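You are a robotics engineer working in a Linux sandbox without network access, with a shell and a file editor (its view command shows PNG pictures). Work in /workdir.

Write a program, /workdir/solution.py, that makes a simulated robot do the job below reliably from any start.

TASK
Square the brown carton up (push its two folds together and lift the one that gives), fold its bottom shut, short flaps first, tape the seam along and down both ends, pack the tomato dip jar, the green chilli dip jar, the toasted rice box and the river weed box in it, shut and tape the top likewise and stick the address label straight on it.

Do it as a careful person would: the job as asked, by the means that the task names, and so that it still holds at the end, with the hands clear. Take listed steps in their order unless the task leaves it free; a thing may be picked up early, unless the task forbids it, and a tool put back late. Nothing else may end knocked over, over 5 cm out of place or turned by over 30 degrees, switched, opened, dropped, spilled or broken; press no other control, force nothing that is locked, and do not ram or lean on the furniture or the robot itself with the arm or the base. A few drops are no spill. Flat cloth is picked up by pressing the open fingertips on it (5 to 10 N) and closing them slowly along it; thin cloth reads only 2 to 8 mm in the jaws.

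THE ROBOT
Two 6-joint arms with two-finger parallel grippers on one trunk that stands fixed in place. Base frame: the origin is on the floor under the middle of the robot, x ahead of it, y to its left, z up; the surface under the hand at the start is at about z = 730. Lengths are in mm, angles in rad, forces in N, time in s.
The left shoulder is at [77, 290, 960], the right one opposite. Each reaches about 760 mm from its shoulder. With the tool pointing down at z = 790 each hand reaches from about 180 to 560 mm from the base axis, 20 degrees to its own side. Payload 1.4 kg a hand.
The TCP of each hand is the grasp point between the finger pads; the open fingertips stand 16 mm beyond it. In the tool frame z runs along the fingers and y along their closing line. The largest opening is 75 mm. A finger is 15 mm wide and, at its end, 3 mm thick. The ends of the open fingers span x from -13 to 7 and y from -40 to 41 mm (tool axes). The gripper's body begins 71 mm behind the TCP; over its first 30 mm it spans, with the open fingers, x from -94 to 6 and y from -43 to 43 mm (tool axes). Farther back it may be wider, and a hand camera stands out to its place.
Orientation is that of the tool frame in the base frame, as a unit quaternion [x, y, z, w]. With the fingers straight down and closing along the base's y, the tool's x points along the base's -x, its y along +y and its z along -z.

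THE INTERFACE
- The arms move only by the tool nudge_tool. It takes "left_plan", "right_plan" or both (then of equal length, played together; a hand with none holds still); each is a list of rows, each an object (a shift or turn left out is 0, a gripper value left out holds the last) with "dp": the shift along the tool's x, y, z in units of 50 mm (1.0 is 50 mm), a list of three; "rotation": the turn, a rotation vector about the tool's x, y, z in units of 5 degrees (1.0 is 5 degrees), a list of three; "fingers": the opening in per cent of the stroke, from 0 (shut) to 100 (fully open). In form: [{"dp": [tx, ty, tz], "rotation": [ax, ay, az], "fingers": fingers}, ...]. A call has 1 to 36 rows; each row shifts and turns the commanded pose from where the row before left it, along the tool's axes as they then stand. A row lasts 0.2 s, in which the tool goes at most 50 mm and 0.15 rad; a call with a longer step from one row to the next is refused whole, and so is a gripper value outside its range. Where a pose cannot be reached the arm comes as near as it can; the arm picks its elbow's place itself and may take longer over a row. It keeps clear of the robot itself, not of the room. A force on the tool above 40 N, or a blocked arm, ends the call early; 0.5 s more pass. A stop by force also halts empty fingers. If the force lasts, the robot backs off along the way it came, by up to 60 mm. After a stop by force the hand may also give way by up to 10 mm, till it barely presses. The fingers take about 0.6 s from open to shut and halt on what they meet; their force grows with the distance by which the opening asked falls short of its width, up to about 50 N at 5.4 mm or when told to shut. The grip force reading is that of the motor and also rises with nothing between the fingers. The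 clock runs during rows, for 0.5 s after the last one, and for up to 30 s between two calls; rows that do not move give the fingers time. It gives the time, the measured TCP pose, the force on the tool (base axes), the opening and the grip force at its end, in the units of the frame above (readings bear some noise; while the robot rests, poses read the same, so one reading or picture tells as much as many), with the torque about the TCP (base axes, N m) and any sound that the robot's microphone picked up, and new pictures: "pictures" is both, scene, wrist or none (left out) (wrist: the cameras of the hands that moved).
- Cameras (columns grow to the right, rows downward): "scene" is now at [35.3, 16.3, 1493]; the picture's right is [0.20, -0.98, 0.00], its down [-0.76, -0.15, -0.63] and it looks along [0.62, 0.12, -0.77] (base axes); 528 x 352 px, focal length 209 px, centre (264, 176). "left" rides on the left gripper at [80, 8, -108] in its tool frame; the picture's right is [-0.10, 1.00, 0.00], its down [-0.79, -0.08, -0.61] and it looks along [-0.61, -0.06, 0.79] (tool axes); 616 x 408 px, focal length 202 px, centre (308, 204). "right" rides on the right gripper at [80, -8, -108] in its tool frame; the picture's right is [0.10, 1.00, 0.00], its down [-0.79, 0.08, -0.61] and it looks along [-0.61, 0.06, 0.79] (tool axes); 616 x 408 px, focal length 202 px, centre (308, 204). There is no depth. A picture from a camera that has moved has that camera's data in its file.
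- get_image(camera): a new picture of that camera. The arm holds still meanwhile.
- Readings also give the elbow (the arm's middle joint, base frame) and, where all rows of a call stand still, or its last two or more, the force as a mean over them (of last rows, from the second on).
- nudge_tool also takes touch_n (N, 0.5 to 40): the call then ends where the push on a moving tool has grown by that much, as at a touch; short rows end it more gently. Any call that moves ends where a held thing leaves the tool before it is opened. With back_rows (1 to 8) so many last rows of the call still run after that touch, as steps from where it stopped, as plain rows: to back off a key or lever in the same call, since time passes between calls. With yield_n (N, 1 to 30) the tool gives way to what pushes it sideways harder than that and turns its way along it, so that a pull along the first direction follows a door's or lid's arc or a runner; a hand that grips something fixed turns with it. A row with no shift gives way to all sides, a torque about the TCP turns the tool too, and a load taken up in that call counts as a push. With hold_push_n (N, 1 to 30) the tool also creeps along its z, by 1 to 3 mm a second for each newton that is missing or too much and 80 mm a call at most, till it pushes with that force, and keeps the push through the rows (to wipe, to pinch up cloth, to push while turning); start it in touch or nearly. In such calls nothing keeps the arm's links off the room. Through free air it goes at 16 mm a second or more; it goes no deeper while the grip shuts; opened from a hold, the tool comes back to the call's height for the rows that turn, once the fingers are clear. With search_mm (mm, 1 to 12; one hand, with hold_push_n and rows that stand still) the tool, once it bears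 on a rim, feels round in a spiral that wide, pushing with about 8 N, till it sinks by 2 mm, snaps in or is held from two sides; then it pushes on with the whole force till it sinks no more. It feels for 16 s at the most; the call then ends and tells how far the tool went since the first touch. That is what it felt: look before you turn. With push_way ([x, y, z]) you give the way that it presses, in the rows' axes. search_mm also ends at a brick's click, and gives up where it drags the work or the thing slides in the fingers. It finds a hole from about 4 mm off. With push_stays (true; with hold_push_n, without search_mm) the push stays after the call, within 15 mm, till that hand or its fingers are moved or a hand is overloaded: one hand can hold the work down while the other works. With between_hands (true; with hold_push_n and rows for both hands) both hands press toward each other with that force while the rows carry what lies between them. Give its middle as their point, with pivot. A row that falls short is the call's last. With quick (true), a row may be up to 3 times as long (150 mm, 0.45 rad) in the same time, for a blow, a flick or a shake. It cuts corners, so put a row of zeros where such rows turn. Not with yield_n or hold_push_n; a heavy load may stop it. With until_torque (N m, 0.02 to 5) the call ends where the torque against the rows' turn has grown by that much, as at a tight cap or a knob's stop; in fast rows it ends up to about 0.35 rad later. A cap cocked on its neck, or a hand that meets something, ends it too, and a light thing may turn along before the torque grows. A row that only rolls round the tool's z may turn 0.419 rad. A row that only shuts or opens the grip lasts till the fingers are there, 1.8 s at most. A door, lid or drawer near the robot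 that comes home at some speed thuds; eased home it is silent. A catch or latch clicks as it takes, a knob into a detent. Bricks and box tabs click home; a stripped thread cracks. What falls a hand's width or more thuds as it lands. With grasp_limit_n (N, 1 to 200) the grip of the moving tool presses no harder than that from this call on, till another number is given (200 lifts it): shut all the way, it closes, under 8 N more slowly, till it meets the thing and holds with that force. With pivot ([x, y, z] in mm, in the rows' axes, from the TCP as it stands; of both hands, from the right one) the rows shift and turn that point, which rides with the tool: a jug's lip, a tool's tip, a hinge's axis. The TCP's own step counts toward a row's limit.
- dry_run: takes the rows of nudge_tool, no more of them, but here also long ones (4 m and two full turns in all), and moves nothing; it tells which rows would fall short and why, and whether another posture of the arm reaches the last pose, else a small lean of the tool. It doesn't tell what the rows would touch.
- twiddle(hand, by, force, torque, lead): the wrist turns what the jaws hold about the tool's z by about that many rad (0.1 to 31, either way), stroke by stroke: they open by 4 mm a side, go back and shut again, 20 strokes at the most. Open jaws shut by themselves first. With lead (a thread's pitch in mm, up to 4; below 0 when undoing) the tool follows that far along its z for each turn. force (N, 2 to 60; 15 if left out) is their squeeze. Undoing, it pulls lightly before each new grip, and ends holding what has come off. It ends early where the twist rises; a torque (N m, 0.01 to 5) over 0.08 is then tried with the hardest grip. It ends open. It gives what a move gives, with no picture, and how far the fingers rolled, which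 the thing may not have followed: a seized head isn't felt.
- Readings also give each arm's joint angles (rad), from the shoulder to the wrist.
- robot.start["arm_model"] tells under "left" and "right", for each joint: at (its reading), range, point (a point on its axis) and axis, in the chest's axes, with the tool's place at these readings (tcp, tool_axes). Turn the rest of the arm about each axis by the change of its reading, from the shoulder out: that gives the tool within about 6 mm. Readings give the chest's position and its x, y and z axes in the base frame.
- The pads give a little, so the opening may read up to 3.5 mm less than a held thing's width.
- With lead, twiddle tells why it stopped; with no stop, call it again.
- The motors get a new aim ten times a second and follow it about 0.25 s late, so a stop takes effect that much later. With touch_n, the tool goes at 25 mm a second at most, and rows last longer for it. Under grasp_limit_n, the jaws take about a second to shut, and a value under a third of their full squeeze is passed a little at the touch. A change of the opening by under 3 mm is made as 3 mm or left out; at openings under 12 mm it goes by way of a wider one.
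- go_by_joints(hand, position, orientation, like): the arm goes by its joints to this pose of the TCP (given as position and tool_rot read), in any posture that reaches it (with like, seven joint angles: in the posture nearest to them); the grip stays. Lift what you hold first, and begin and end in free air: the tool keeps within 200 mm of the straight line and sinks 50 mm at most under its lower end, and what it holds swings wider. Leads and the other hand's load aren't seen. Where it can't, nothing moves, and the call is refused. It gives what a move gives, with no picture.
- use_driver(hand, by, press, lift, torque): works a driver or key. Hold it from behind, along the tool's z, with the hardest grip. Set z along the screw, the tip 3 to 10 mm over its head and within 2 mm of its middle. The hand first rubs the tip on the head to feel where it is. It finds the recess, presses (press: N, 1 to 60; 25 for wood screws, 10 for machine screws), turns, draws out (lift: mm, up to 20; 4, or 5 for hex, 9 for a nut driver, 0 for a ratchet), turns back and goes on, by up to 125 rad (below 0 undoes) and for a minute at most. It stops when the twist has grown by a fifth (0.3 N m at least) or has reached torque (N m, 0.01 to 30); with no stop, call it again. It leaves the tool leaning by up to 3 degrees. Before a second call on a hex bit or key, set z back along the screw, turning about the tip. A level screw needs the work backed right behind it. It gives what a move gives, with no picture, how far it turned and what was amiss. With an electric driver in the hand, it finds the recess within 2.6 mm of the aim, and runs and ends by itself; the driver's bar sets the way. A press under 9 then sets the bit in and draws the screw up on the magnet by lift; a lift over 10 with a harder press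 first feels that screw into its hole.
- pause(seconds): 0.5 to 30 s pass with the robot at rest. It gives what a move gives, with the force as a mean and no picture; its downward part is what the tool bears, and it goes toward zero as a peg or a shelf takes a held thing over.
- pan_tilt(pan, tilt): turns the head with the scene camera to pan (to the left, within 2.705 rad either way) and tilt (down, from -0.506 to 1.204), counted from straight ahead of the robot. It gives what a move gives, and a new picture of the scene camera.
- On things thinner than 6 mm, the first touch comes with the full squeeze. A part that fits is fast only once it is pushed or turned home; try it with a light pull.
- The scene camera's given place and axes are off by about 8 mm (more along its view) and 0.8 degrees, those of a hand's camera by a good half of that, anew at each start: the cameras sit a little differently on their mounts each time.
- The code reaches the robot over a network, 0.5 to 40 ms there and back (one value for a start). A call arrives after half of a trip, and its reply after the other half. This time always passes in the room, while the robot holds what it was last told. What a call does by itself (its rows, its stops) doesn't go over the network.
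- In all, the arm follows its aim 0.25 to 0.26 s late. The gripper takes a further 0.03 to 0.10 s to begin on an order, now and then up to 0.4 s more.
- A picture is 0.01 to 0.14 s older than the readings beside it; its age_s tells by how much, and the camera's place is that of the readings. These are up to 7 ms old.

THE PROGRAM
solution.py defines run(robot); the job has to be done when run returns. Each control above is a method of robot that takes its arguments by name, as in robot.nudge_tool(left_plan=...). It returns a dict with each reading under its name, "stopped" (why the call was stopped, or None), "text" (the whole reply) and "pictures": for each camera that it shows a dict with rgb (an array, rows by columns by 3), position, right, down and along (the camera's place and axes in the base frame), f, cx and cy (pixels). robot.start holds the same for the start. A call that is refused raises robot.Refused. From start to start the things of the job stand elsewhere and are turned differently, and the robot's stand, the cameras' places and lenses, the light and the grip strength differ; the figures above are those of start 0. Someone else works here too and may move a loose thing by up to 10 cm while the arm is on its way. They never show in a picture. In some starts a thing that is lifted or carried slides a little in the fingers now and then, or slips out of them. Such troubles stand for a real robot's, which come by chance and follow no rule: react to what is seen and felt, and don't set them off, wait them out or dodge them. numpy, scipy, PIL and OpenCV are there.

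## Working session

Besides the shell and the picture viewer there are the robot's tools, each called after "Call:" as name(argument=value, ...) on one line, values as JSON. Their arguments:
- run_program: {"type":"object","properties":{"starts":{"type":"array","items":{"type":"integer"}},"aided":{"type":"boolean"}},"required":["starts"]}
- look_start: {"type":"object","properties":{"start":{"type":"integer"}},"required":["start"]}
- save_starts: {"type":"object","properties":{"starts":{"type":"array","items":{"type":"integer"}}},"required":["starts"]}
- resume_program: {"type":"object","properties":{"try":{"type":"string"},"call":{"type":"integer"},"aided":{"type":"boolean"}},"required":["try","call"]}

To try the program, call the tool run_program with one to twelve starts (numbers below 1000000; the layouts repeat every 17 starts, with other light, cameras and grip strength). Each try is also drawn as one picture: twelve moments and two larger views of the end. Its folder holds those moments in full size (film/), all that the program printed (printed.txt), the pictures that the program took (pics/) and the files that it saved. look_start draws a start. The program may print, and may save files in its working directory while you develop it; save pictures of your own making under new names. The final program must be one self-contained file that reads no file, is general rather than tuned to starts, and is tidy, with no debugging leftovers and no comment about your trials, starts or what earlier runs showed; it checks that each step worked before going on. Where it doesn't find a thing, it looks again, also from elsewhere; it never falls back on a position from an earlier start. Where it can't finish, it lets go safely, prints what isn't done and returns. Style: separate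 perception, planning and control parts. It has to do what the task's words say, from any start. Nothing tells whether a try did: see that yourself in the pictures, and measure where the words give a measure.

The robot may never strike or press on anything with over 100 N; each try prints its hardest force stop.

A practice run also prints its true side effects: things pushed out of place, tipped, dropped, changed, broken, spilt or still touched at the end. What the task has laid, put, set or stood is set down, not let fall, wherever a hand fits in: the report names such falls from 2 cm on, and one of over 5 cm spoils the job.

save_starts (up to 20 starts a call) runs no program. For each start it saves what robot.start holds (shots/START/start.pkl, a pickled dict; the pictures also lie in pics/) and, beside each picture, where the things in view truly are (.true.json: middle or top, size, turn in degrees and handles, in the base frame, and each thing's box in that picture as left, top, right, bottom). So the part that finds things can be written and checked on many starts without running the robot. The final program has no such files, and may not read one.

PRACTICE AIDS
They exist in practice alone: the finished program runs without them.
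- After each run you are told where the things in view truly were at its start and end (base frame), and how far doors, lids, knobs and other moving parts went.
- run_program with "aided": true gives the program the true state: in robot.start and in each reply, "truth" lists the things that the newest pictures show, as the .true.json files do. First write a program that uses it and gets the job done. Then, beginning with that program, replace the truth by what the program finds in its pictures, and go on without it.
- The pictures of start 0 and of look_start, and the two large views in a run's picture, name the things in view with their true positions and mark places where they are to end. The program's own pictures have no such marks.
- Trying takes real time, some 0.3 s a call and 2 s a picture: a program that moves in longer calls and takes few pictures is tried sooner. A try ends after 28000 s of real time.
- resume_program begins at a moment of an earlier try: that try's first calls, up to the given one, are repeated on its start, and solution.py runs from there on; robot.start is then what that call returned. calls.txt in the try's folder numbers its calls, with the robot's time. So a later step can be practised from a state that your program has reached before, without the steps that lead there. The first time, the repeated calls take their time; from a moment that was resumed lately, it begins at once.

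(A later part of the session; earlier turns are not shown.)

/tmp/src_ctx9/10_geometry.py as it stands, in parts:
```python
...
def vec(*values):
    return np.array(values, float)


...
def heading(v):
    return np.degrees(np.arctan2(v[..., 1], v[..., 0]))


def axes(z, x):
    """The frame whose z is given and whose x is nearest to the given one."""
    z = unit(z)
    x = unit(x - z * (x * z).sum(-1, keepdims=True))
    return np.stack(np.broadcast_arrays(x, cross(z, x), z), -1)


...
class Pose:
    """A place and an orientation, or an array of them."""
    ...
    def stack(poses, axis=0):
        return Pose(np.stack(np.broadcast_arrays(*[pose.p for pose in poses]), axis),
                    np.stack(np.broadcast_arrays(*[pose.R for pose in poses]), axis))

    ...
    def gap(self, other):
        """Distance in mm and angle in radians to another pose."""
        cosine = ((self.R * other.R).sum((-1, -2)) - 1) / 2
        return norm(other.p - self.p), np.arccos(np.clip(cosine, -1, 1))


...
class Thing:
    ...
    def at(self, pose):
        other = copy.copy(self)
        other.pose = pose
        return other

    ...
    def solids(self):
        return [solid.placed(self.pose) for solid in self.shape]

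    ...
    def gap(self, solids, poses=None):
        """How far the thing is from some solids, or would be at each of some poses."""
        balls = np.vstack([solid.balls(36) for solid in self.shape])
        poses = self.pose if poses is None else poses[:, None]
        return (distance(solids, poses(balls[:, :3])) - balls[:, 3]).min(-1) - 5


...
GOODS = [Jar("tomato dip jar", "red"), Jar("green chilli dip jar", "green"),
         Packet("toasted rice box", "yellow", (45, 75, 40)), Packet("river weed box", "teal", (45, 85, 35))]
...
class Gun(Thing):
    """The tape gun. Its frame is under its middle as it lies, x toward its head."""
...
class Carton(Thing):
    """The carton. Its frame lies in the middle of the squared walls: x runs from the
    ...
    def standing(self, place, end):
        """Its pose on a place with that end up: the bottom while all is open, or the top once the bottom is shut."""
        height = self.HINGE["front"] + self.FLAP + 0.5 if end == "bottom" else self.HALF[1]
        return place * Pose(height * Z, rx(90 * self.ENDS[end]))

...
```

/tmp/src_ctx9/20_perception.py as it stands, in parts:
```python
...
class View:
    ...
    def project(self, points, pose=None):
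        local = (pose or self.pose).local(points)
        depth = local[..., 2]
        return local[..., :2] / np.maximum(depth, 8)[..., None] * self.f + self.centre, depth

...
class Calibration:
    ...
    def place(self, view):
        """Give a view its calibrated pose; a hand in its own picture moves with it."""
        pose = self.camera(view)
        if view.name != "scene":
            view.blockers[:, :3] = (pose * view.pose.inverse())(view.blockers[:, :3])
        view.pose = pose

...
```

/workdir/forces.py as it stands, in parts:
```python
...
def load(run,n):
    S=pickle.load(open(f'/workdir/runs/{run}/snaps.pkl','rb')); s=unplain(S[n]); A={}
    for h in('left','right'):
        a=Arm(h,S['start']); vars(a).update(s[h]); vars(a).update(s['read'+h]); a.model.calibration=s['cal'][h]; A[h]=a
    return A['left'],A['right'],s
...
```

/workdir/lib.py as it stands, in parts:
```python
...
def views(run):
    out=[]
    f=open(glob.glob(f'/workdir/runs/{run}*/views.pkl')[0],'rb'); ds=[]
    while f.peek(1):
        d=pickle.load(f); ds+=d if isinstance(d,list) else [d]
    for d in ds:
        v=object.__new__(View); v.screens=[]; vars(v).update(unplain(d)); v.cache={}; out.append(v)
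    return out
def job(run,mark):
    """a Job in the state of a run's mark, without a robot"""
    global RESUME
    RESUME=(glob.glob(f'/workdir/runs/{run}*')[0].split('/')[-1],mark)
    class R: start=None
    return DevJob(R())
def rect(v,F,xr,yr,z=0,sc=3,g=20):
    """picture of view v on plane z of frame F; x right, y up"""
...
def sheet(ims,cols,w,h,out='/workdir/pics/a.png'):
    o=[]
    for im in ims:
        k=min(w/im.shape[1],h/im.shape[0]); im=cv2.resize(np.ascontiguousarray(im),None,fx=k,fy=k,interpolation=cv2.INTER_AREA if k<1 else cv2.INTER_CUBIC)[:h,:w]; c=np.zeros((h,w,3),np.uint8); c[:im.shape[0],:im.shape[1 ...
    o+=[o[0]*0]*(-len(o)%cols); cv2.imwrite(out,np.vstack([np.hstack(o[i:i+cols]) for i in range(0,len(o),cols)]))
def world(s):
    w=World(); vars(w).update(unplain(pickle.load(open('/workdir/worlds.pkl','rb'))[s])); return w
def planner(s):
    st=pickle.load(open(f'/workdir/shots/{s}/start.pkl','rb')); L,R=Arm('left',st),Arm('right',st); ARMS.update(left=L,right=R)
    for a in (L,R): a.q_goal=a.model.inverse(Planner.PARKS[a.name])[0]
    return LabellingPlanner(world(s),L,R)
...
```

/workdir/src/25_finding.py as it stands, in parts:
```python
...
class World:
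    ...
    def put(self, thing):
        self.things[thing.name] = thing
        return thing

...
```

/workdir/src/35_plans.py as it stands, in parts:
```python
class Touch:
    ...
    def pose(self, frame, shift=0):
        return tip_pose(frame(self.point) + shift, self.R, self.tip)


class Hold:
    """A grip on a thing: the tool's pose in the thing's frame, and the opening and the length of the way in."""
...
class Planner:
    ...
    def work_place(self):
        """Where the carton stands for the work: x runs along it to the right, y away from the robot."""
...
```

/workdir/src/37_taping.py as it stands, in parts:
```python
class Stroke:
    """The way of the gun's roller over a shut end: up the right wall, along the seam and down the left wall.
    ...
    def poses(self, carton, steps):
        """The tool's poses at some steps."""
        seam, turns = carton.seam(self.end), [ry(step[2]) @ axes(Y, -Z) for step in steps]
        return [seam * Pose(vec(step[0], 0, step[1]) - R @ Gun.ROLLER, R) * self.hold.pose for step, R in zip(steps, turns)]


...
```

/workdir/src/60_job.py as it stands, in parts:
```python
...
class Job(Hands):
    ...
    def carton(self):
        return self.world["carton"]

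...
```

```bash
cd /workdir && sed -n 1,147p src/25_finding.py | cut -c1-170 | sed -n '1,75p;112,147p'; grep -n "class Gun" -A28 src/10_geometry.py | cut -c1-170
```

```text
# ======================================================================
# Perception: finding the table and the things on it
# ======================================================================

class Table:
    """The green table and what bounds it. Its x points to the wall, its y to the left."""

    def __init__(self, view):
        x, y = np.meshgrid(np.arange(0, 1250, 4.0), np.arange(-1000, 700, 4.0), indexing="ij")
        points = np.stack([x, y, 0 * x + TABLE], -1)
        pixels = view.project(points)[0]
        green, white = (view.sample(view.likeness(paint), pixels, 0) > 0.5 for paint in ("table", "white"))
        green = cv2.morphologyEx(green.astype(np.uint8), cv2.MORPH_OPEN, np.ones((3, 3)))
        labels = cv2.connectedComponents(cv2.dilate(green, np.ones((7, 7))))[1] * green
        if not green.any():
            raise Trouble("the table is not in sight")
        top = np.uint8(labels == np.argmax(np.bincount(labels[labels > 0])))
        self.pose, self.half = self.outline(points[top > cv2.erode(top, np.ones((3, 3)))])
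        if not (200 < self.half[0] and self.half[1] < 600):
            raise Trouble("the table is not wholly in sight")
        self.leaflet = self.find_leaflet(self.pose.local(points), white)

    @staticmethod
    def outline(rim):
        """The pose and the half size of that rectangle round some points which the most of them lie on."""
        yaws = np.arange(-90, 90, 0.5)
        local = (rim @ rz(yaws))[..., :2]
        low, high = np.percentile(local, (0.5, 99.5), axis=1, keepdims=True)
        hugging = np.exp(-(np.minimum(local - low, high - local).min(-1) / 10) ** 2).sum(1)
        i = np.argmax(hugging * (np.diff(high - low)[:, 0, 0] > 0))
        return on_table(*rz(yaws[i])[:2, :2] @ (low + high)[i, 0] / 2, yaws[i]), (high - low)[i, 0] / 2

    def find_leaflet(self, local, white):
        """The pose of the foot of the instruction sheet that leans at the back, and its width."""
        white = white & (np.abs(local[..., :2]) < self.half - 10).all(-1)
        labels = cv2.connectedComponents(cv2.morphologyEx(white.astype(np.uint8), cv2.MORPH_CLOSE, np.ones((3, 3))))[1]
        blobs = [local[labels == k] for k in range(1, labels.max() + 1)]
        sheet = max(blobs, key=lambda blob: np.ptp(blob[:, 1]), default=np.zeros((1, 3)))
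        if np.ptp(sheet[:, 1]) < 250:
            return self.pose * Pose((self.half[0] - 200, 0, 0)), 2 * self.half[1]
        front = np.percentile(sheet[:, 0], 1)
        foot = sheet[sheet[:, 0] < front + 35, 1]
        return self.pose * Pose((front, (foot.min() + foot.max()) / 2, 0)), np.ptp(foot)

    def inset(self, points):
        """How far points lie within the table's edges."""
        return (self.half - np.abs(self.pose.local(points)[..., :2])).min(-1)

    def in_use(self, point):
        """Whether a point lies over the table and not behind the leaflet's foot."""
        local, span = self.leaflet[0].local(point), self.leaflet[1]
        return self.inset(point) > -15 and (local[0] < 30 or abs(local[1]) > span / 2)

    def solids(self):
        """The wall, the leaflet, and room for whatever stands on the table to the left."""
        (depth, width), (foot, span) = self.half, self.leaflet
        return [Solid(self.pose * Pose((depth + 100, 0, 300)), (200, 2400, 800)),
                Solid(foot * Pose(vec(0, 0, 0), ry(26)) * Pose((30, 0, 150)), (64, span + 10, 304)),
                Solid(self.pose * Pose((0, width + 335, 0)), (2 * depth, 600, 80)),
                Solid(self.pose * Pose((130, width + 580, 0)), (2 * depth - 200, 600, 440))]


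def silhouette(view, bodies):
    mask = np.zeros(view.rgb.shape[:2], np.uint8)
    for body in bodies:
        hull = cv2.convexHull(np.int32(np.clip(16 * (view.project(body)[0] - 0.5), -1e6, 1e6)))
        cv2.fillConvexPoly(mask, hull, 1, shift=4)
    return mask > 0


def patches(view, paint, gap):
    """The convex outlines of a paint's patches; parts that are under gap pixels apart count as one."""
    painted = cv2.morphologyEx(np.uint8(view.likeness(paint) > 0.5), cv2.MORPH_OPEN, np.ones((2, 2)), anchor=(0, 0))
        x, y = np.meshgrid(np.arange(33, 58, 2.0), [-110, -95, -80, -65, 65, 80, 95, 110])
        points = guess.pose(np.stack([x, y, 0 * x + 10 - Carton.HALF[2]], -1))
        level = view.sample(view.colours()[..., 0], view.project(points)[0])
        return np.nanmedian(1 - level.min(1) / level.max(1))
    other = carton.at(carton.pose.turned(rz(180), carton.pose((Carton.WIDTH / 2, 0, 0))))
    return max((carton, other), key=darkness)


class World:
    """What is known of the room: the table, the things by their names, and the goods on the carton's floor."""
    TOP = Thing("table", [block((100, 1600), (-1200, 1200), (-200, 0))])

    def __init__(self):
        self.table, self.things, self.packed = None, {"table": self.TOP}, []

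    def __getitem__(self, name):
        return self.things[name]

    def put(self, thing):
        self.things[thing.name] = thing
        return thing

    def pack(self, good):
        del self.things[good.name]
        self.packed.append(good.at(self["carton"].floor().inverse() * good.pose))

    def set_table(self, table):
        self.table = table
        self.put(Thing("surroundings", table.solids()).at(Pose()))

    def solids(self, *without):
        return [solid for name, thing in self.things.items() if name not in without for solid in thing.solids()]

    def goods(self):
        """The goods that are still on the table."""
        return [self.things[good.name] for good in GOODS if good.name in self.things]
478:class Gun(Thing):
479-    """The tape gun. Its frame is under its middle as it lies, x toward its head."""
480-    ROLLER, ROLLER_RADIUS = vec(141, -50, 29), 12.0
481-    GIRTH, WEIGHT, BALANCE = 22.0, 4.3, vec(30, -5, 25)
482-    ROLL, HANDLE = vec(38, 10, 29), vec(-86.5, -17, 29)
483-
484-    def __init__(self):
485-        shape = [Solid(Pose(self.ROLL), (105, 105, 56), True), Solid(Pose(self.HANDLE), (134, 22, 36)),
486-                 Solid(Pose(self.ROLLER), (24, 24, 56), True), Solid(Pose((118, -26, 29), rz(-55)), (50, 20, 56)),
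487-                 Solid(Pose((0, -3, 3)), (70, 50, 6))]
488-        marks = [Solid(Pose(self.ROLL + (0, 0, 25)), (73, 73, 1), True), Solid(Pose(self.HANDLE), (127.5, 17.5, 29.5))]
489-        super().__init__("tape gun", shape, ["red"], marks, turns=range(0, 360, 8))
490-
491-
492-class Carton(Thing):
493-    """The carton. Its frame lies in the middle of the squared walls: x runs from the
494-    left wall to the right, y from the bottom to the top, z from front to back."""
495-    LENGTH, WIDTH, CARD, FLAP = 210.0, 150.0, 3.5, 75.0
496-    HINGE = {"front": 48.0, "right": 44.5, "back": 48.0, "left": 44.5}
497-    ENDS = {"bottom": -1, "top": 1}
498-    HALF = vec(LENGTH / 2 + CARD, 48 + CARD / 2, WIDTH / 2 + CARD)
499-    FLAT, WEIGHT, GIRTH = 2.1, 1.0, 3.0
500-    taped = ()
501-
502-    def __init__(self, pose=on_table(0, 0, 0, HALF[2] + 2.2), shear=FLAT):
503-        self.name, self.paints, self.turns = "carton", ["card", "tape"], range(-90, 90, 6)
504-        self.pose, self.shear = pose, shear
505-        self.flaps = {(wall, end): 0.0 for wall in self.HINGE for end in self.ENDS}
506-
```

View /workdir/runs/123_start36/film.png

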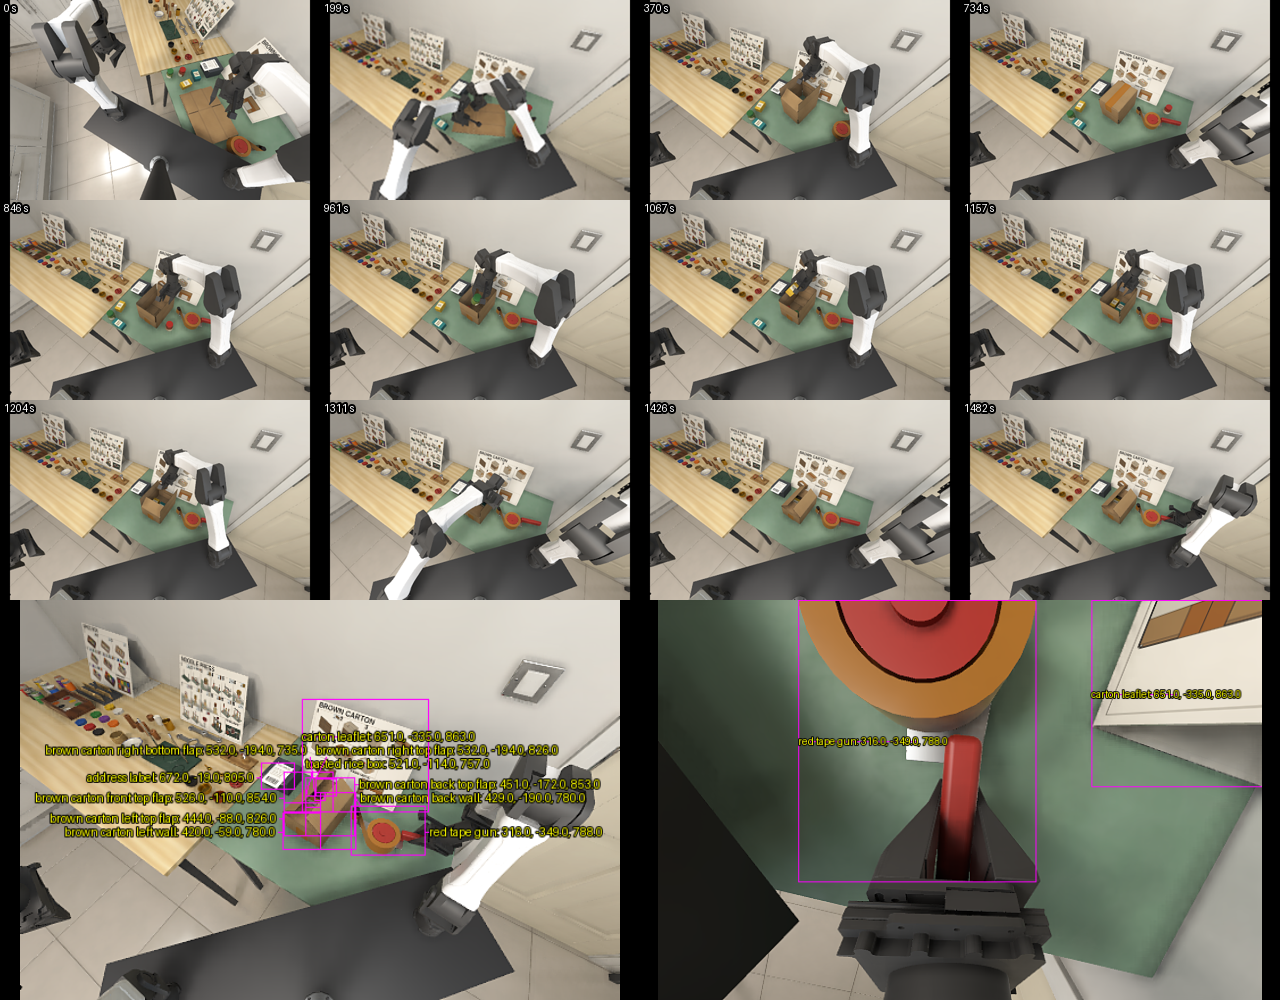

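```bash
cd /workdir && sed -n '/\[41[2-9]\]/,/\[45[0-9]\]/p' runs/123_start36/log.txt | cut -c1-170 | sed -n '1,60p' | grep -v "  L \[" | head -30
cat > /tmp/s.py <<'E'
from lib import *
import os
for s in range(17):
    P=planner(s); pl=P.work_place(); c=Carton(Pose(),90); c=c.at(c.standing(pl,'top')); P.world.put(c)
    st=Stroke('top',Hold(P.right,Pose(),55,70),66); g=Gun()
    fixed=P.world['surroundings'].solids()
    print(s,pl.p.round(0),round(heading(pl.R[:,0])),[round(float(g.gap(fixed,p))) for p in st.poses(c,st.waiting+st.first[:2]+st.first[5:7])], round(heading(P.world.table.pose.R[:,0])))
E
python - < /tmp/s.py; grep -n "def gap" -A10 src/10_geometry.py | tail -14; grep -n "def balls" -A10 src/10_geometry.py
```

```text
[412] find ['right'] tape g [ 303. -359.  730.] yaw 60 | moved [0. 8. 0.] | TRUE [([309.0, -359.0, 759.0], 59.0, 0)]
[413]      R [ 279. -433.  809.] lag[1. 1. 0.] w54.8
[414] find ['right'] tape g [ 304. -360.  730.] yaw 60 | moved [ 0. -1.  0.] | TRUE [([309.0, -359.0, 759.0], 59.0, 0)]
[415]      R [ 279. -433.  809.] lag[0. 0. 0.] w54.8
[416]      R [ 286. -424.  762.] lag[ 0.  2. -1.] w54.8
[417]      R [ 286. -422.  761.] lag[ 0. -0. -0.] w54.8
[418]      R [ 288. -418.  741.] lag[ 0. -0.  0.] w54.8
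[419]      R [ 288. -417.  741.] lag[ 0. -1.  0.] w21.8
[420]      R [ 288. -415.  768.] lag[ 0. -2.  3.] w21.8
[420] low way 474 2.0s [ 286 -420   84] [ 286 -420  165] [ 357 -397  231] [ 462 -362  289] [ 563 -328  310] [ 631 -306  324]
[421]      R [ 487. -344. 1018.] lag[ 3. -3. -1.] w21.8
[422]      R [ 635. -290. 1054.] lag[ 7. -6. -4.] w21.8
[423] plan shutting 0.0s Touch([70.  0.  0.] z[ 33. -41. -85.] x[-53.  66. -53.])
[426] find ['left'] carton [ 488. -128.  853.] yaw -51 Y[  -1.   -0. -100.] sh 90 Fb=49 Rb=96 Rt=-5 Bb=45 Bt=-3 Lb=77 | moved [ 2.  3. -1.] | TRUE carton [ 487. -131.  85
[441] low way 2090 0.3s [ 629 -302  321] [ 623 -291  311] [ 621 -287  308]
[442]      R [ 632. -276. 1032.] lag[ 1. -1.  2.] w21.8
[443]      R [ 632. -277. 1033.] lag[ 1. -0.  1.] w21.8
[444]      R [ 632. -276. 1034.] lag[ 1. -1. -0.] w21.8
[445]      R [ 632. -276. 1034.] lag[ 0. -1. -0.] w21.8
[447] plan check_grip 0.1s True
162-
163-
--
422:    def gap(self, solids, poses=None):
423-        """How far the thing is from some solids, or would be at each of some poses."""
424-        balls = np.vstack([solid.balls(36) for solid in self.shape])
425-        poses = self.pose if poses is None else poses[:, None]
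426-        return (distance(solids, poses(balls[:, :3])) - balls[:, 3]).min(-1) - 5
427-
428-
429-class Gripped(Thing):
430-    """A thing in a hand. It shifts and turns along the tool's axes."""
431-
432-    def __init__(self, thing, grip, tool):
353:    def balls(self, spacing=30):
354-        """Balls (x, y, z, radius) that stand in for the solid while it is carried."""
355-        radius = min(self.half.min(), spacing / 2)
356-        points = np.column_stack(grid(*[np.linspace(radius - h, h - radius, 1 + int(np.ceil(
357-            2 * (h - radius) / spacing))) for h in self.half]))
358-        if self.cylinder:
359-            points[:, :2] *= np.minimum(1, (self.half[0] - radius) / (norm(points[:, :2]) + 1e-6))[:, None]
360-        return np.column_stack([self.pose(points), np.full(len(points), radius)])
361-
362-
363-class Cloud:
--
418:    def balls(self, frame):
419-        """Balls that stand in for the thing, in the frame of the hand that carries it."""
420-        return np.vstack([solid.placed(frame.inverse()).balls(24) for solid in self.solids()])
421-
422-    def gap(self, solids, poses=None):
423-        """How far the thing is from some solids, or would be at each of some poses."""
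424-        balls = np.vstack([solid.balls(36) for solid in self.shape])
425-        poses = self.pose if poses is None else poses[:, None]
426-        return (distance(solids, poses(balls[:, :3])) - balls[:, 3]).min(-1) - 5
427-
428-Traceback (most recent call last):
  File "<stdin>", line 7, in <module>
  File "<string>", line 426, in gap
  File "<string>", line 126, in __call__
  File "<string>", line 40, in apply
ValueError: operands could not be broadcast together with remapped shapes [original->remapped]: (3,1,3)->(3,newaxis,newaxis) (43,3,1)->(43,newaxis,newaxis)  and requested shape (1,1)
```

```bash
cd /workdir && cat > /tmp/s.py <<'E'
from lib import *
import os
def rep(P,c,s):
    st=Stroke('top',Hold(P.right,Pose(),55,70),66); g=Gun()
    fixed=P.world['surroundings'].solids()
    print(s,c.pose.p.round(0),round(heading(c.pose.R[:,0])),g.gap(fixed,Pose.stack(st.poses(c,st.waiting+st.first[:2]+st.first[5:7]))).round(0), round(heading(P.world.table.pose.R[:,0])),P.world.table.leaflet[0].p.round(0))
for s in range(17):
    P=planner(s); pl=P.work_place(); c=Carton(Pose(),90); c=c.at(c.standing(pl,'top')); P.world.put(c); rep(P,c,s)
for m in ('fold1','fold2'):
    j=job('123_start36',m); rep(j.plan,j.carton,m); print(j.place.p)
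E
python - < /tmp/s.py; grep -h leaflet runs/123_start36/printed.txt | head; python - <<'E'
import json,glob
for s in (2,0,5):
    for t in json.load(open(glob.glob(f'/workdir/shots/{s}/pics/*scene.true.json')[0])):
        if 'leaflet' in str(t): print(s,t)
E
```

```text
0 [ 485. -130.  780.] -50 [ 50.  55.  69.  90. 104.] 0 [ 684. -178.  730.]
1 [ 485. -130.  780.] -50 [114. 120. 134. 154. 169.] 0 [ 756. -238.  730.]
2 [ 485. -130.  780.] -50 [-44. -33. -11.  10.  24.] -45 [ 600. -272.  730.]
3 [ 485. -130.  780.] -50 [111. 116. 130. 151. 166.] 0 [ 752. -182.  730.]
4 [ 500. -130.  780.] -50 [105. 110. 124. 144. 159.] 0 [ 760. -288.  730.]
5 [ 490. -130.  780.] -50 [147. 153. 167. 188. 202.] -1 [ 799. -224.  730.]
6 [ 495. -130.  780.] -50 [160. 165. 179. 200. 215.] 1 [ 816. -224.  730.]
7 [ 485. -130.  780.] -50 [104. 109. 123. 143. 158.] 0 [ 744. -250.  730.]
8 [ 485. -130.  780.] -50 [121. 126. 140. 161. 175.] 1 [ 761. -176.  730.]
9 [ 485. -130.  780.] -50 [100. 105. 120. 140. 155.] -1 [ 742. -184.  730.]
10 [ 480. -130.  780.] -50 [33. 38. 53. 73. 88.] -1 [ 662. -208.  730.]
11 [ 485. -130.  780.] -50 [ 93.  98. 112. 133. 148.] -1 [ 733. -184.  730.]
12 [ 485. -130.  780.] -50 [105. 110. 125. 145. 160.] -1 [ 748. -182.  730.]
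13 [ 510. -130.  780.] -50 [139. 144. 158. 179. 193.] 0 [ 808. -206.  730.]
14 [ 485. -130.  780.] -50 [118. 123. 137. 158. 173.] -1 [ 761. -194.  730.]
15 [ 485. -130.  780.] -50 [43. 48. 62. 82. 97.] 0 [ 676. -140.  730.]
16 [ 485. -130.  780.] -50 [ 50.  55.  69.  90. 105.] -1 [ 685. -204.  730.]
fold1 [ 485. -140.  852.] -57 [-54. -51. -46. -26. -12.] -45 [ 581. -259.  730.]
[ 485. -130.  730.]
fold2 [ 488. -138.  779.] -50 [-55. -53. -38. -18.  -4.] -45 [ 581. -259.  730.]
[ 485. -130.  730.]
```

```bash
cd /workdir && cat > /tmp/s.py <<'E'
from lib import *
ims=[]
for s in (40,44,47,49,37,46,48,50):
    V=views(f'123_start{s}'); j=job(f'123_start{s}','label'); c=j.carton
    sn=pickle.load(open(f'runs/123_start{s}/snaps.pkl','rb'))
    n2=sn['tape2']['n']
    seam=c.seam('top')
    # tails
    last=[v for v in V if v.n<=n2]
    r=[v for v in last if v.name=='right'][-1]; l=[v for v in last if v.name=='left'][-1]
    c2=job(f'123_start{s}','tape2').carton; sm=c2.seam('top')
    Fr=sm*Pose((-108.5,0,0),axes(-X,-Y)); Fl=sm*Pose((108.5,0,0),axes(X,Y))
    e=[v for v in V if v.name!='scene'][-1]; sc=[v for v in V if v.name=='scene'][-1]
    ims+=[rect(r,Fr,(-60,60),(-105,15),0,2,0),rect(l,Fl,(-60,60),(-105,15),0,2,0),rect(e,seam,(-125,125),(-90,90),0,1.4,0)]
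    T=[t for t in (e.truth or [])+(sc.truth or []) if 'address label' in t['name']][:1]
    print(s,e.name,e.n,sn['label']['n'],[(t['centre'],t['yaw'],t['tilt']) for t in T],'carton',c.pose.p.round(0),round(heading(c.pose.R[:,0])))
sheet(ims,6,260,220)
E
python - < /tmp/s.py
```

```text
40 right 1045 1027 [([526.0, -120.0, 830.0], -143.0, 0)] carton [ 499. -136.  780.] -52
44 right 1169 1151 [([516.0, -116.0, 830.0], -141.0, 0)] carton [ 486. -136.  779.] -51
47 right 1241 1216 [([514.0, -117.0, 830.0], -141.0, 0)] carton [ 492. -135.  781.] -50
49 right 1110 1093 [([514.0, -127.0, 830.0], -141.0, 0)] carton [ 489. -147.  780.] -50
37 right 1142 1123 [([512.0, -125.0, 830.0], -141.0, 0)] carton [ 486. -141.  780.] -51
46 right 1101 1082 [([524.0, -125.0, 830.0], -137.0, 1)] carton [ 499. -136.  778.] -48
48 right 1139 1120 [([517.0, -129.0, 830.0], -138.0, 0)] carton [ 489. -141.  779.] -50
50 right 1224 1207 [([507.0, -122.0, 830.0], -140.0, 0)] carton [ 485. -143.  779.] -50
```

View /workdir/pics/a.png

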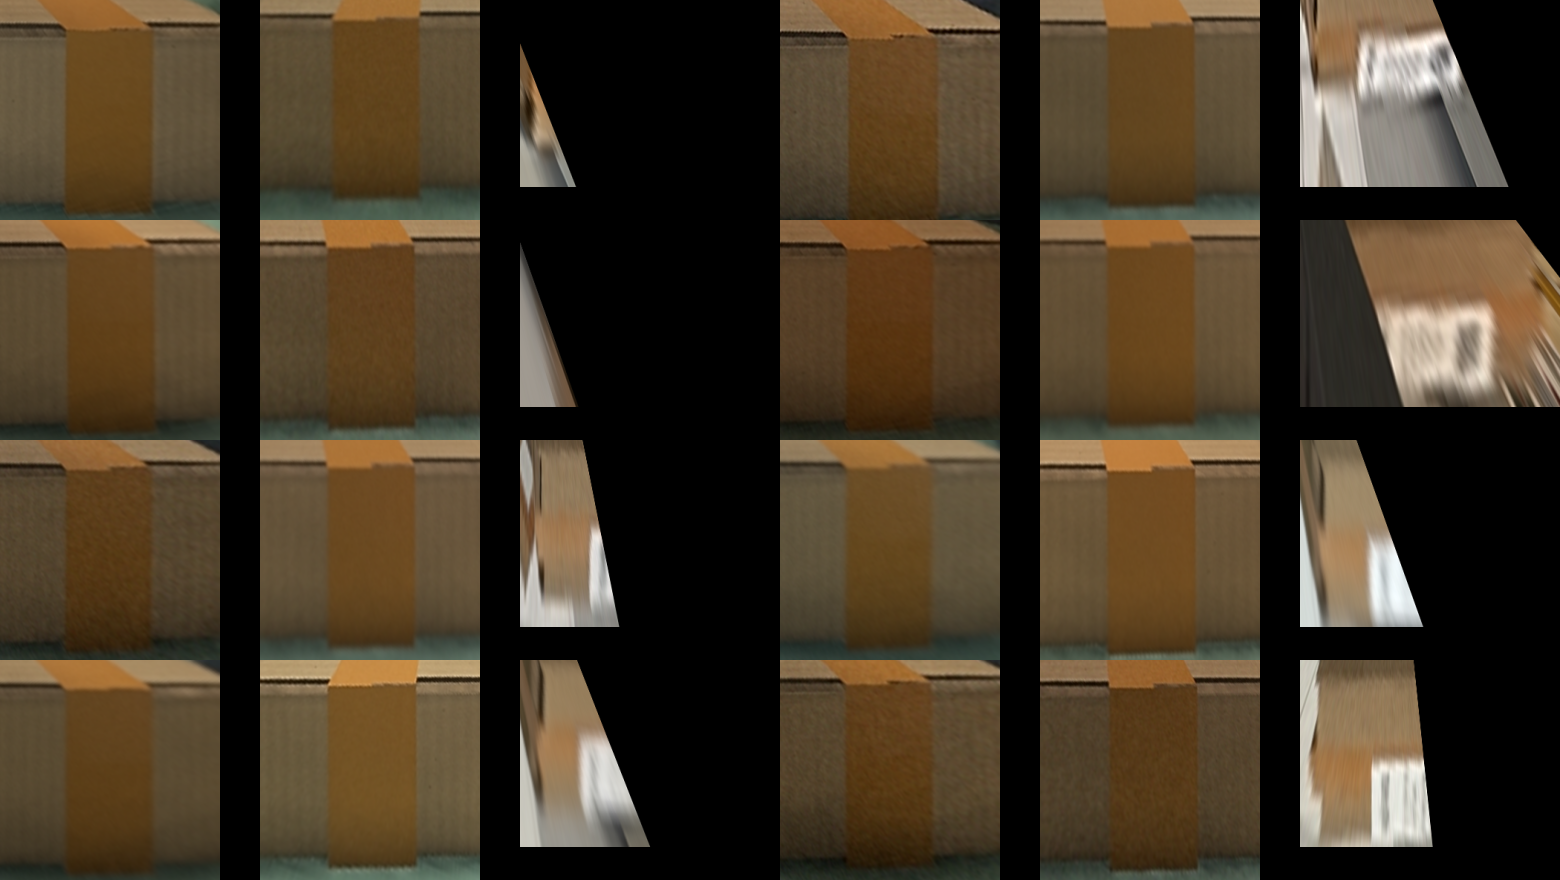

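```bash
cd /workdir && cat > /tmp/s.py <<'E'
from lib import *
ims=[]
for s in (40,44,47,49,37,46,48,50):
    V=views(f'123_start{s}'); j=job(f'123_start{s}','label'); c=j.carton
    sn=pickle.load(open(f'runs/123_start{s}/snaps.pkl','rb'))
    seam=c.seam('top')
    e=[v for v in V if v.n<=sn['label']['n'] and v.name!='scene'][-1]
    w=[v for v in V if v.n<=sn['weed']['n'] and v.name!='scene'][-1]
    sc=[v for v in V if v.name=='scene'][-1]
    ims+=[rect(e,seam,(-125,125),(-90,90),0,1.4,0),rect(w,job(f'123_start{s}','weed').carton.seam('top'),(-125,125),(-90,90),-50,1.4,0)]
    print(s,[(t['name'][:8],t['centre'],t['tilt']) for t in w.truth if any(g.name in t['name'] for g in GOODS)])
sheet(ims,4,350,252)
E
python - < /tmp/s.py
```

```text
40 [('tomato d', [485.0, -49.0, 770.0], 0), ('green ch', [431.0, -94.0, 770.0], 0), ('toasted ', [532.0, -106.0, 757.0], 0), ('river we', [487.0, -137.0, 755.0], 0)]
44 [('tomato d', [473.0, -50.0, 770.0], 0), ('green ch', [419.0, -95.0, 770.0], 0), ('toasted ', [520.0, -104.0, 757.0], 0), ('river we', [477.0, -140.0, 755.0], 0)]
47 [('tomato d', [480.0, -50.0, 770.0], 0), ('green ch', [421.0, -97.0, 770.0], 0), ('toasted ', [524.0, -110.0, 757.0], 0), ('river we', [480.0, -145.0, 755.0], 0)]
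49 [('tomato d', [470.0, -55.0, 770.0], 0), ('green ch', [418.0, -99.0, 770.0], 0), ('toasted ', [519.0, -107.0, 757.0], 0), ('river we', [476.0, -143.0, 755.0], 0)]
37 [('tomato d', [470.0, -54.0, 770.0], 0), ('green ch', [418.0, -100.0, 770.0], 0), ('toasted ', [519.0, -108.0, 757.0], 0), ('river we', [475.0, -142.0, 755.0], 0)]
46 [('tomato d', [474.0, -47.0, 770.0], 0), ('green ch', [419.0, -94.0, 770.0], 0), ('toasted ', [520.0, -106.0, 757.0], 0), ('river we', [479.0, -142.0, 755.0], 0)]
48 [('tomato d', [469.0, -53.0, 770.0], 0), ('green ch', [415.0, -98.0, 770.0], 0), ('toasted ', [517.0, -106.0, 757.0], 0), ('river we', [470.0, -140.0, 755.0], 0)]
50 [('tomato d', [464.0, -53.0, 770.0], 0), ('green ch', [414.0, -96.0, 770.0], 0), ('toasted ', [512.0, -108.0, 757.0], 0), ('river we', [470.0, -144.0, 755.0], 0)]
```

View /workdir/pics/a.png

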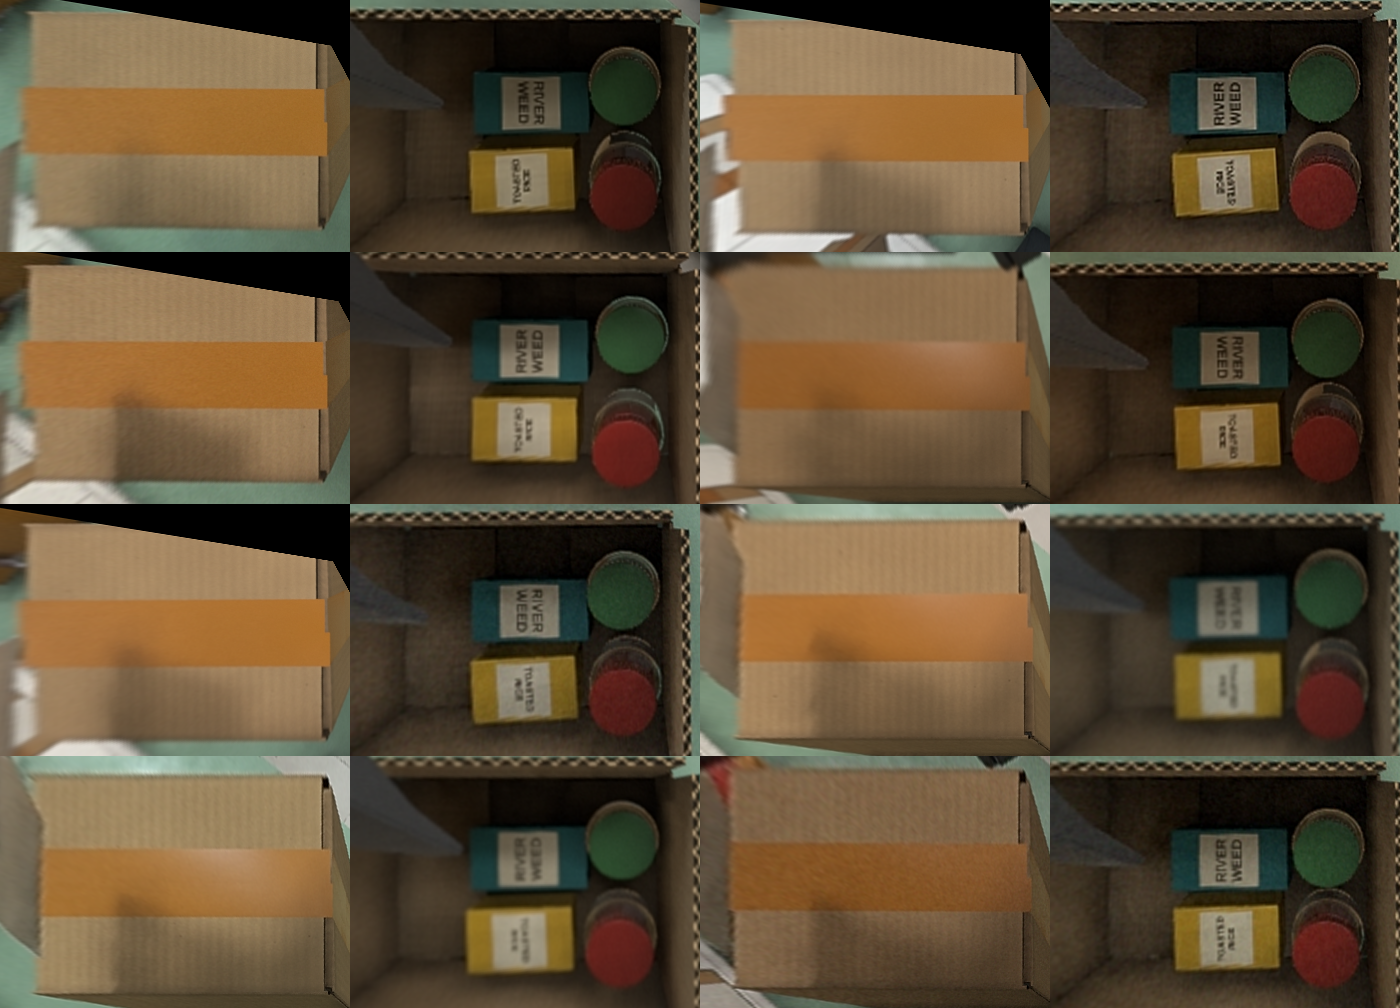

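```bash
cd /workdir && cat > /tmp/s.py <<'E'
from lib import *
ims=[]
for s in (40,44,46,50):
    V=views(f'123_start{s}'); j=job(f'123_start{s}','label'); c=j.carton
    sc=[v for v in V if v.name=='scene'][-1]
    ims+=[rect(sc,c.seam('top'),(-125,125),(-90,90),0,1.4,0)]
V=views('123_start42')
print([(v.name,v.n) for v in V if v.n>455])
for v in [v for v in V if v.n>457][1:9]:
    uv=v.project(vec(716,-384,760))[0]; u,w=uv.astype(int); k=60 if v.name=='scene' else 120
    im=v.rgb[max(0,w-k):w+k,max(0,u-k):u+k,::-1]
    if im.size: ims.append(im)
    print(v.n,[t for t in v.truth if 'gun' in t['name']])
sheet(ims,4,350,252)
E
python - < /tmp/s.py | cut -c1-400; sed -n '395,440p' runs/123_start42/log.txt | cut -c1-200
```

```text
[('scene', 466), ('scene', 467), ('scene', 468), ('scene', 469), ('right', 471), ('scene', 472), ('right', 474), ('scene', 475), ('scene', 483), ('scene', 484)]
467 []
468 []
469 []
471 [{'name': 'red tape gun', 'centre': [716.0, -384.0, 779.0], 'size': [307.0, 125.0, 58.0], 'yaw': 106.0, 'tilt': 90, 'foot_top_z': [666.0, 893.0], 'handles': [[741.0, -474.0, 762.0]]}]
472 [{'name': 'red tape gun', 'centre': [716.0, -384.0, 779.0], 'size': [307.0, 125.0, 58.0], 'yaw': 106.0, 'tilt': 90, 'foot_top_z': [666.0, 893.0], 'handles': [[741.0, -474.0, 762.0]]}]
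474 [{'name': 'red tape gun', 'centre': [716.0, -384.0, 779.0], 'size': [307.0, 125.0, 58.0], 'yaw': 106.0, 'tilt': 90, 'foot_top_z': [666.0, 893.0], 'handles': [[741.0, -474.0, 762.0]]}]
475 [{'name': 'red tape gun', 'centre': [716.0, -384.0, 779.0], 'size': [307.0, 125.0, 58.0], 'yaw': 106.0, 'tilt': 90, 'foot_top_z': [666.0, 893.0], 'handles': [[741.0, -474.0, 762.0]]}]
483 []
[454]      R [ 522. -532.  744.] lag[-1.  0. -2.] w55.4
[455]      R [ 522. -533.  742.] lag[-1.  1.  0.] w21.8
[456]      R [ 520. -531.  767.] lag[ 2. -2.  5.] w21.8
[456] low way 20 0.1s None
[457]    >> heard: thud
[457]    STOP stopped in row 19 (right hand): the held thing left the tool; the commanded pose is now the measured one
[457]      R [ 692. -366. 1052.] lag[0. 0. 0.] w0.0
[457] !! tape1 Trouble('a move ended early: stopped in row 19 (right hand): the held thing left the tool; the commanded pose is now the measured one') tape:3212 go:2564 move:2541 move:2291 play:3543 p
[458]      L [237. 431. 985.] lag[-1.  0. -0.] w0.0 R [ 690. -360. 1086.] lag[  1.  -7. -35.] w0.0
[459]      R [ 690. -360. 1088.] lag[  1.  -6. -36.] w24.0
[460]      R [ 693. -366. 1057.] lag[-1. -1. -6.] w24.0
[461]      L [237. 431. 984.] lag[-1.  0.  0.] w0.0
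[462]      R [ 135. -567.  989.] lag[-4.  2. -4.] w24.0
[464]      R [ 133. -565.  985.] lag[-1. -1.  0.] w24.0
[465]      L [237. 431. 984.] lag[-1.  0.  0.] w0.0
[468] find [] None | moved None | TRUE []
[469] find [] None | moved None | TRUE []
[470]      R [ 612. -384.  865.] lag[-1.  3.  1.] w24.0
[472] find ['right'] None | moved None | TRUE [([716.0, -384.0, 779.0], 106.0, 90)]
[473]      R [ 504. -352.  878.] lag[-0.  1.  4.] w24.0
[475] find ['right'] None | moved None | TRUE [([716.0, -384.0, 779.0], 106.0, 90)]
[476]      R [ 131. -564.  987.] lag[ 1. -1. -2.] w24.0
[476] plan stroke 0.0s Stroke(Hold(right <[-62. -16.  27.] x[94. -0. 34.] z[ 34.  -0. -94.]> 55) 66.0)
[476] !! tape1 Trouble('no way was found to reach the tape gun') tape:3208 wrapped:3611 gun_haul:1982 choose:1350 best_of:1345
[477]      L [237. 431. 984.] lag[-0. -0.  0.] w0.0 R [ 130. -563.  987.] lag[ 1. -1. -1.] w24.0
[478]      R [ 130. -563.  987.] lag[ 1. -1. -1.] w24.0
[479]      L [237. 431. 984.] lag[-0. -0.  0.] w0.0
[480]      R [ 131. -565.  988.] lag[ 1. -0. -3.] w24.0
[481]      R [ 130. -565.  988.] lag[ 1. -0. -3.] w24.0
[482]      L [237. 431. 984.] lag[-0. -0.  0.] w0.0
[484] plan stroke 0.0s Stroke(Hold(right <[-62. -16.  27.] x[94. -0. 34.] z[ 34.  -0. -94.]> 55) 66.0)
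[484] !! tape1 Trouble('no way was found to reach the tape gun') tape:3208 wrapped:3611 gun_haul:1982 choose:1350 best_of:1345
```

View /workdir/pics/a.png

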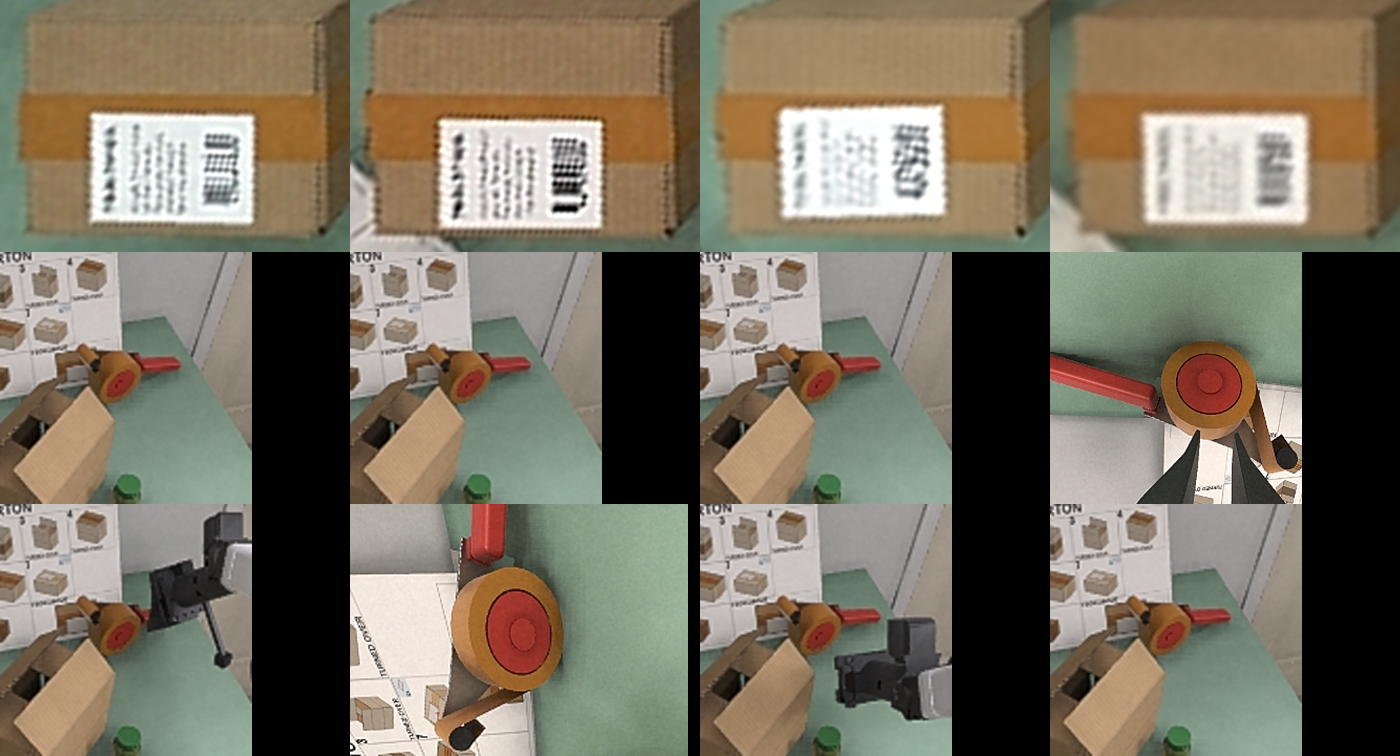

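```bash
cd /workdir && cat fake.py mk.sh mkall.sh; sed -n '120,200p' devh.py; nproc
```

```text
"""kinematic stand-in with stub eyes: fake.py [starts] [v]; catches errors and unreachable poses before a real run"""
import pickle,os,numpy as np,sys,io,contextlib,time
D=f'/tmp/fk/w{os.getpid()%7}_{sys.argv[1] if len(sys.argv)>1 else 0}'; os.makedirs(D,exist_ok=True); os.chdir(D)
src=compile(open('/workdir/solution.py').read(),'solution.py','exec')
def one(S):
    g={}; exec(src,g); Pose,Rot=g['Pose'],g['Rotation']; S=g['START']=g['START'] if S is None else S
    class F:
        class Refused(Exception): pass
        def __init__(s):
            s.start=pickle.load(open(f'/workdir/shots/{S%17}/start.pkl','rb')); s.r=dict(s.start,stopped=None,text='',truth=None)
        def rep(s):
            r=dict(s.r)
            for h,a in g['ARMS'].items():
                q=s.q.setdefault(h,a.q_command); c=s.c.setdefault(h,a.command); q=q-s.lead.get(h,0)
                P=a.model.chain.forward(q); r[h+'_position']=P.p; r[h+'_tool_rot']=Rot.from_matrix(P.R).as_quat(); r[h+'_joint angles']=np.insert(q,2,0); r[h+'_grip_width']=s.w.setdefault(h,a.width)
            return r
        q,c,w,lead={},{},{},{}
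        def nudge_tool(s,**k):
            s.rep(); fr=sys._getframe(); names=[]
            while fr: names.append(fr.f_code.co_name); ends=fr.f_locals['ends'] if fr.f_code.co_name=='play' and 'ends' in fr.f_locals else locals().get('ends'); fr=fr.f_back
            for h,a in g['ARMS'].items():
                for row in k.get(h+'_plan',[]):
                    s.c[h]=s.c[h]*Pose(np.array(row['dp'])*50,g['exp_rot'](np.radians(np.array(row['rotation'])*5))); s.q[h]=a.model.chain.inverse(s.c[h])[0]
                    if 'fingers' in row: s.w[h]=row['fingers']*.75 or (21.8 if 'take_gun' in names else 45 if 'pick' in names else 2.7 if 'grip_card' in names else s.w[h]*(a.holds is not None))
                if a in ends: s.lead[h]=(ends[a][3]+a.carrying(ends[a][2]))/1.13
            return s.rep()
        def go_by_joints(s,hand,position,orientation,like):
            s.rep(); a=g['ARMS'][hand]; s.c[hand]=Pose(position,Rot.from_quat(orientation).as_matrix()); s.q[hand]=a.model.chain.inverse(s.c[hand])[0]; return s.rep()
        def __getattr__(s,n): return lambda **k: s.rep()
    def find(self,thing,*a,**k): return self.world.put(thing)
    def survey(j):
        W=pickle.load(open('/workdir/worlds.pkl','rb')); vars(j.world).update(g['unplain'](W[S%17 if S%17 in W else 5])); j.park(j.left,j.right)
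        j.place=j.plan.work_place()
    g['Eyes'].find=find; g['Eyes'].check_grip=lambda *a:True; g['Eyes'].taped_share=lambda *a:1; g['Eyes'].fit=lambda self,v,t,*a:type('F',(),dict(thing=t)); g['Job'].survey=survey; g['Eyes'].refresh=lambda *a:0; g['Eyes'].find_among=lambda self,G:self.world.put(G[0]); g['TRIES']=1; g['FAKE']=True
    if 'fake_patches' in g: g['fake_patches']()
    o=io.StringIO(); t=time.time()
    with contextlib.redirect_stdout(o): g['run'](F())
    L=o.getvalue().strip().split('\n'); os.replace('log.txt',f'/tmp/fk/log{S}.txt'); os.replace('snaps.pkl',f'/tmp/fk/snaps{S}.pkl')
    print(S,f'{time.time()-t:.0f}s',*(L if 'v' in sys.argv else [l for l in L if '!!' in l] or ['ok',L[-1]]))
for S in [int(a) for a in sys.argv[1:] if a.isdigit()] or (range(17) if 'all' in sys.argv else [None]): one(S)
cat src/*.py devh.py x.py > solution.py && python fake.py "$@"
export OMP_NUM_THREADS=1 OPENBLAS_NUM_THREADS=1
cat src/*.py devh.py x.py > solution.py
(python fake.py 0 2 4 6 8 10 12 14 16 > /tmp/f1.txt 2>&1 &  python fake.py 1 3 5 7 9 11 13 15 > /tmp/f2.txt 2>&1; wait)
sort -n /tmp/f1.txt /tmp/f2.txt | cut -c1-150
            except Exception as e:
                log(traceback.format_exc()) if not isinstance(e, Trouble) else 0
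                log("!!", self._names.get(words, words), repr(e)[:150], *[f"{f.name}:{f.lineno}" for f in traceback.extract_tb(e.__traceback__)[1:]])
                if self.attempt + 1 >= TRIES: raise SystemExit
                raise
        done = super().persist(words, logged, *details)
        if done and words in self._names: self.mark(self._names[words], False)
        return done

    def peek(self, tag="", cam="scene"):
        self.rig.look(cam); log(tag, "TRUE", describe(true_carton(self.rig.seen)))

    def save(self):
        pickle.dump(self.snaps, open("snaps.pkl", "wb")); self.rig.views.flush()
        open("log.txt", "w").write("\n".join(LOG) + "\n"); print("calls", DevRig.n)


def _trace(cls, *names):
    for name in names:
        def wrapped(self, *a, _f=getattr(cls, name), _n=name, **k):
            t = time.process_time(); r = _f(self, *a, **k)
            log("plan", _n, f"{time.process_time() - t:.1f}s", brief(r)); return r
        setattr(cls, name, wrapped)


def brief(r):
    if isinstance(r, Pose): return f"<{r.p.round(0)} x{(100 * r.R[:, 0]).round(0)} z{(100 * r.R[:, 2]).round(0)}>"
    if isinstance(r, Hold): return f"Hold({r.arm.name} {brief(r.pose)} {r.opening})"
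    if isinstance(r, Touch): return f"Touch({r.point} z{(100 * r.R[:, 2]).round(0)} x{(100 * r.R[:, 0]).round(0)})"
    if isinstance(r, Fold): return f"Fold({r.wall} {r.along} z{(100 * r.R[:, 2]).round(0)} x{(100 * r.R[:, 0]).round(0)})"
    if isinstance(r, Stroke): return f"Stroke({brief(r.hold)} {r.last[0][2]})"
    if isinstance(r, dict): return " ".join(brief(v) for v in r.values())
    if isinstance(r, (list, tuple)): return " ".join(brief(v) for v in r)
    return str(r)


_trace(ClosingPlanner, "crease", "fold", "flap_turn")
_trace(PackingPlanner, "packing", "staging")
_trace(LabellingPlanner, "label_grip", "dab")
_trace(Eyes, "taped_share", "check_grip")
_trace(TapingPlanner, "stroke", "gun_turn", "gun_haul", "steadying", "shutting")
_trace(Planner, *[n for n, f in vars(Planner).items() if callable(f) and not isinstance(f, staticmethod) and n not in
                  ("__init__", "other", "space", "lookouts", "press", "picks", "free_spots", "fold_demands", "squaring_room", "work_room", "pick_demand", "carry", "retreat", "stopovers", "tipping", "carrying_ways")])


def _first_free(self, ways, _f=Space.first_free):
    t = time.process_time(); r = _f(self, ways)
    p = r and self.model.forward(np.array(r))
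    log("low way", len(ways), f"{time.process_time() - t:.1f}s", r and " ".join(str((x - (0, 0, TABLE)).round(0).astype(int)) for x in p.p[[*range(0, len(r) - 1, 3), -1]]))
    return r


Space.first_free = _first_free


def run(robot):
    j = DevJob(robot)
    try: main(j)
    except SystemExit:
        print([l for l in LOG if "!!" in l][-1]); j.snaps["fail"] = dict(n=DevRig.n, world=plain(vars(j.world)))
    except Exception as e:
        log(traceback.format_exc()); say("!!", repr(e), *[f"{f.name}:{f.lineno}" for f in traceback.extract_tb(e.__traceback__)[2:]])
        j.snaps["fail"] = dict(n=DevRig.n, world=plain(vars(j.world)))
    finally: j.save()


def main(j): say("undone", j.do())


RESUME = STOP = None
TRIES = 9
START = 1
2
```

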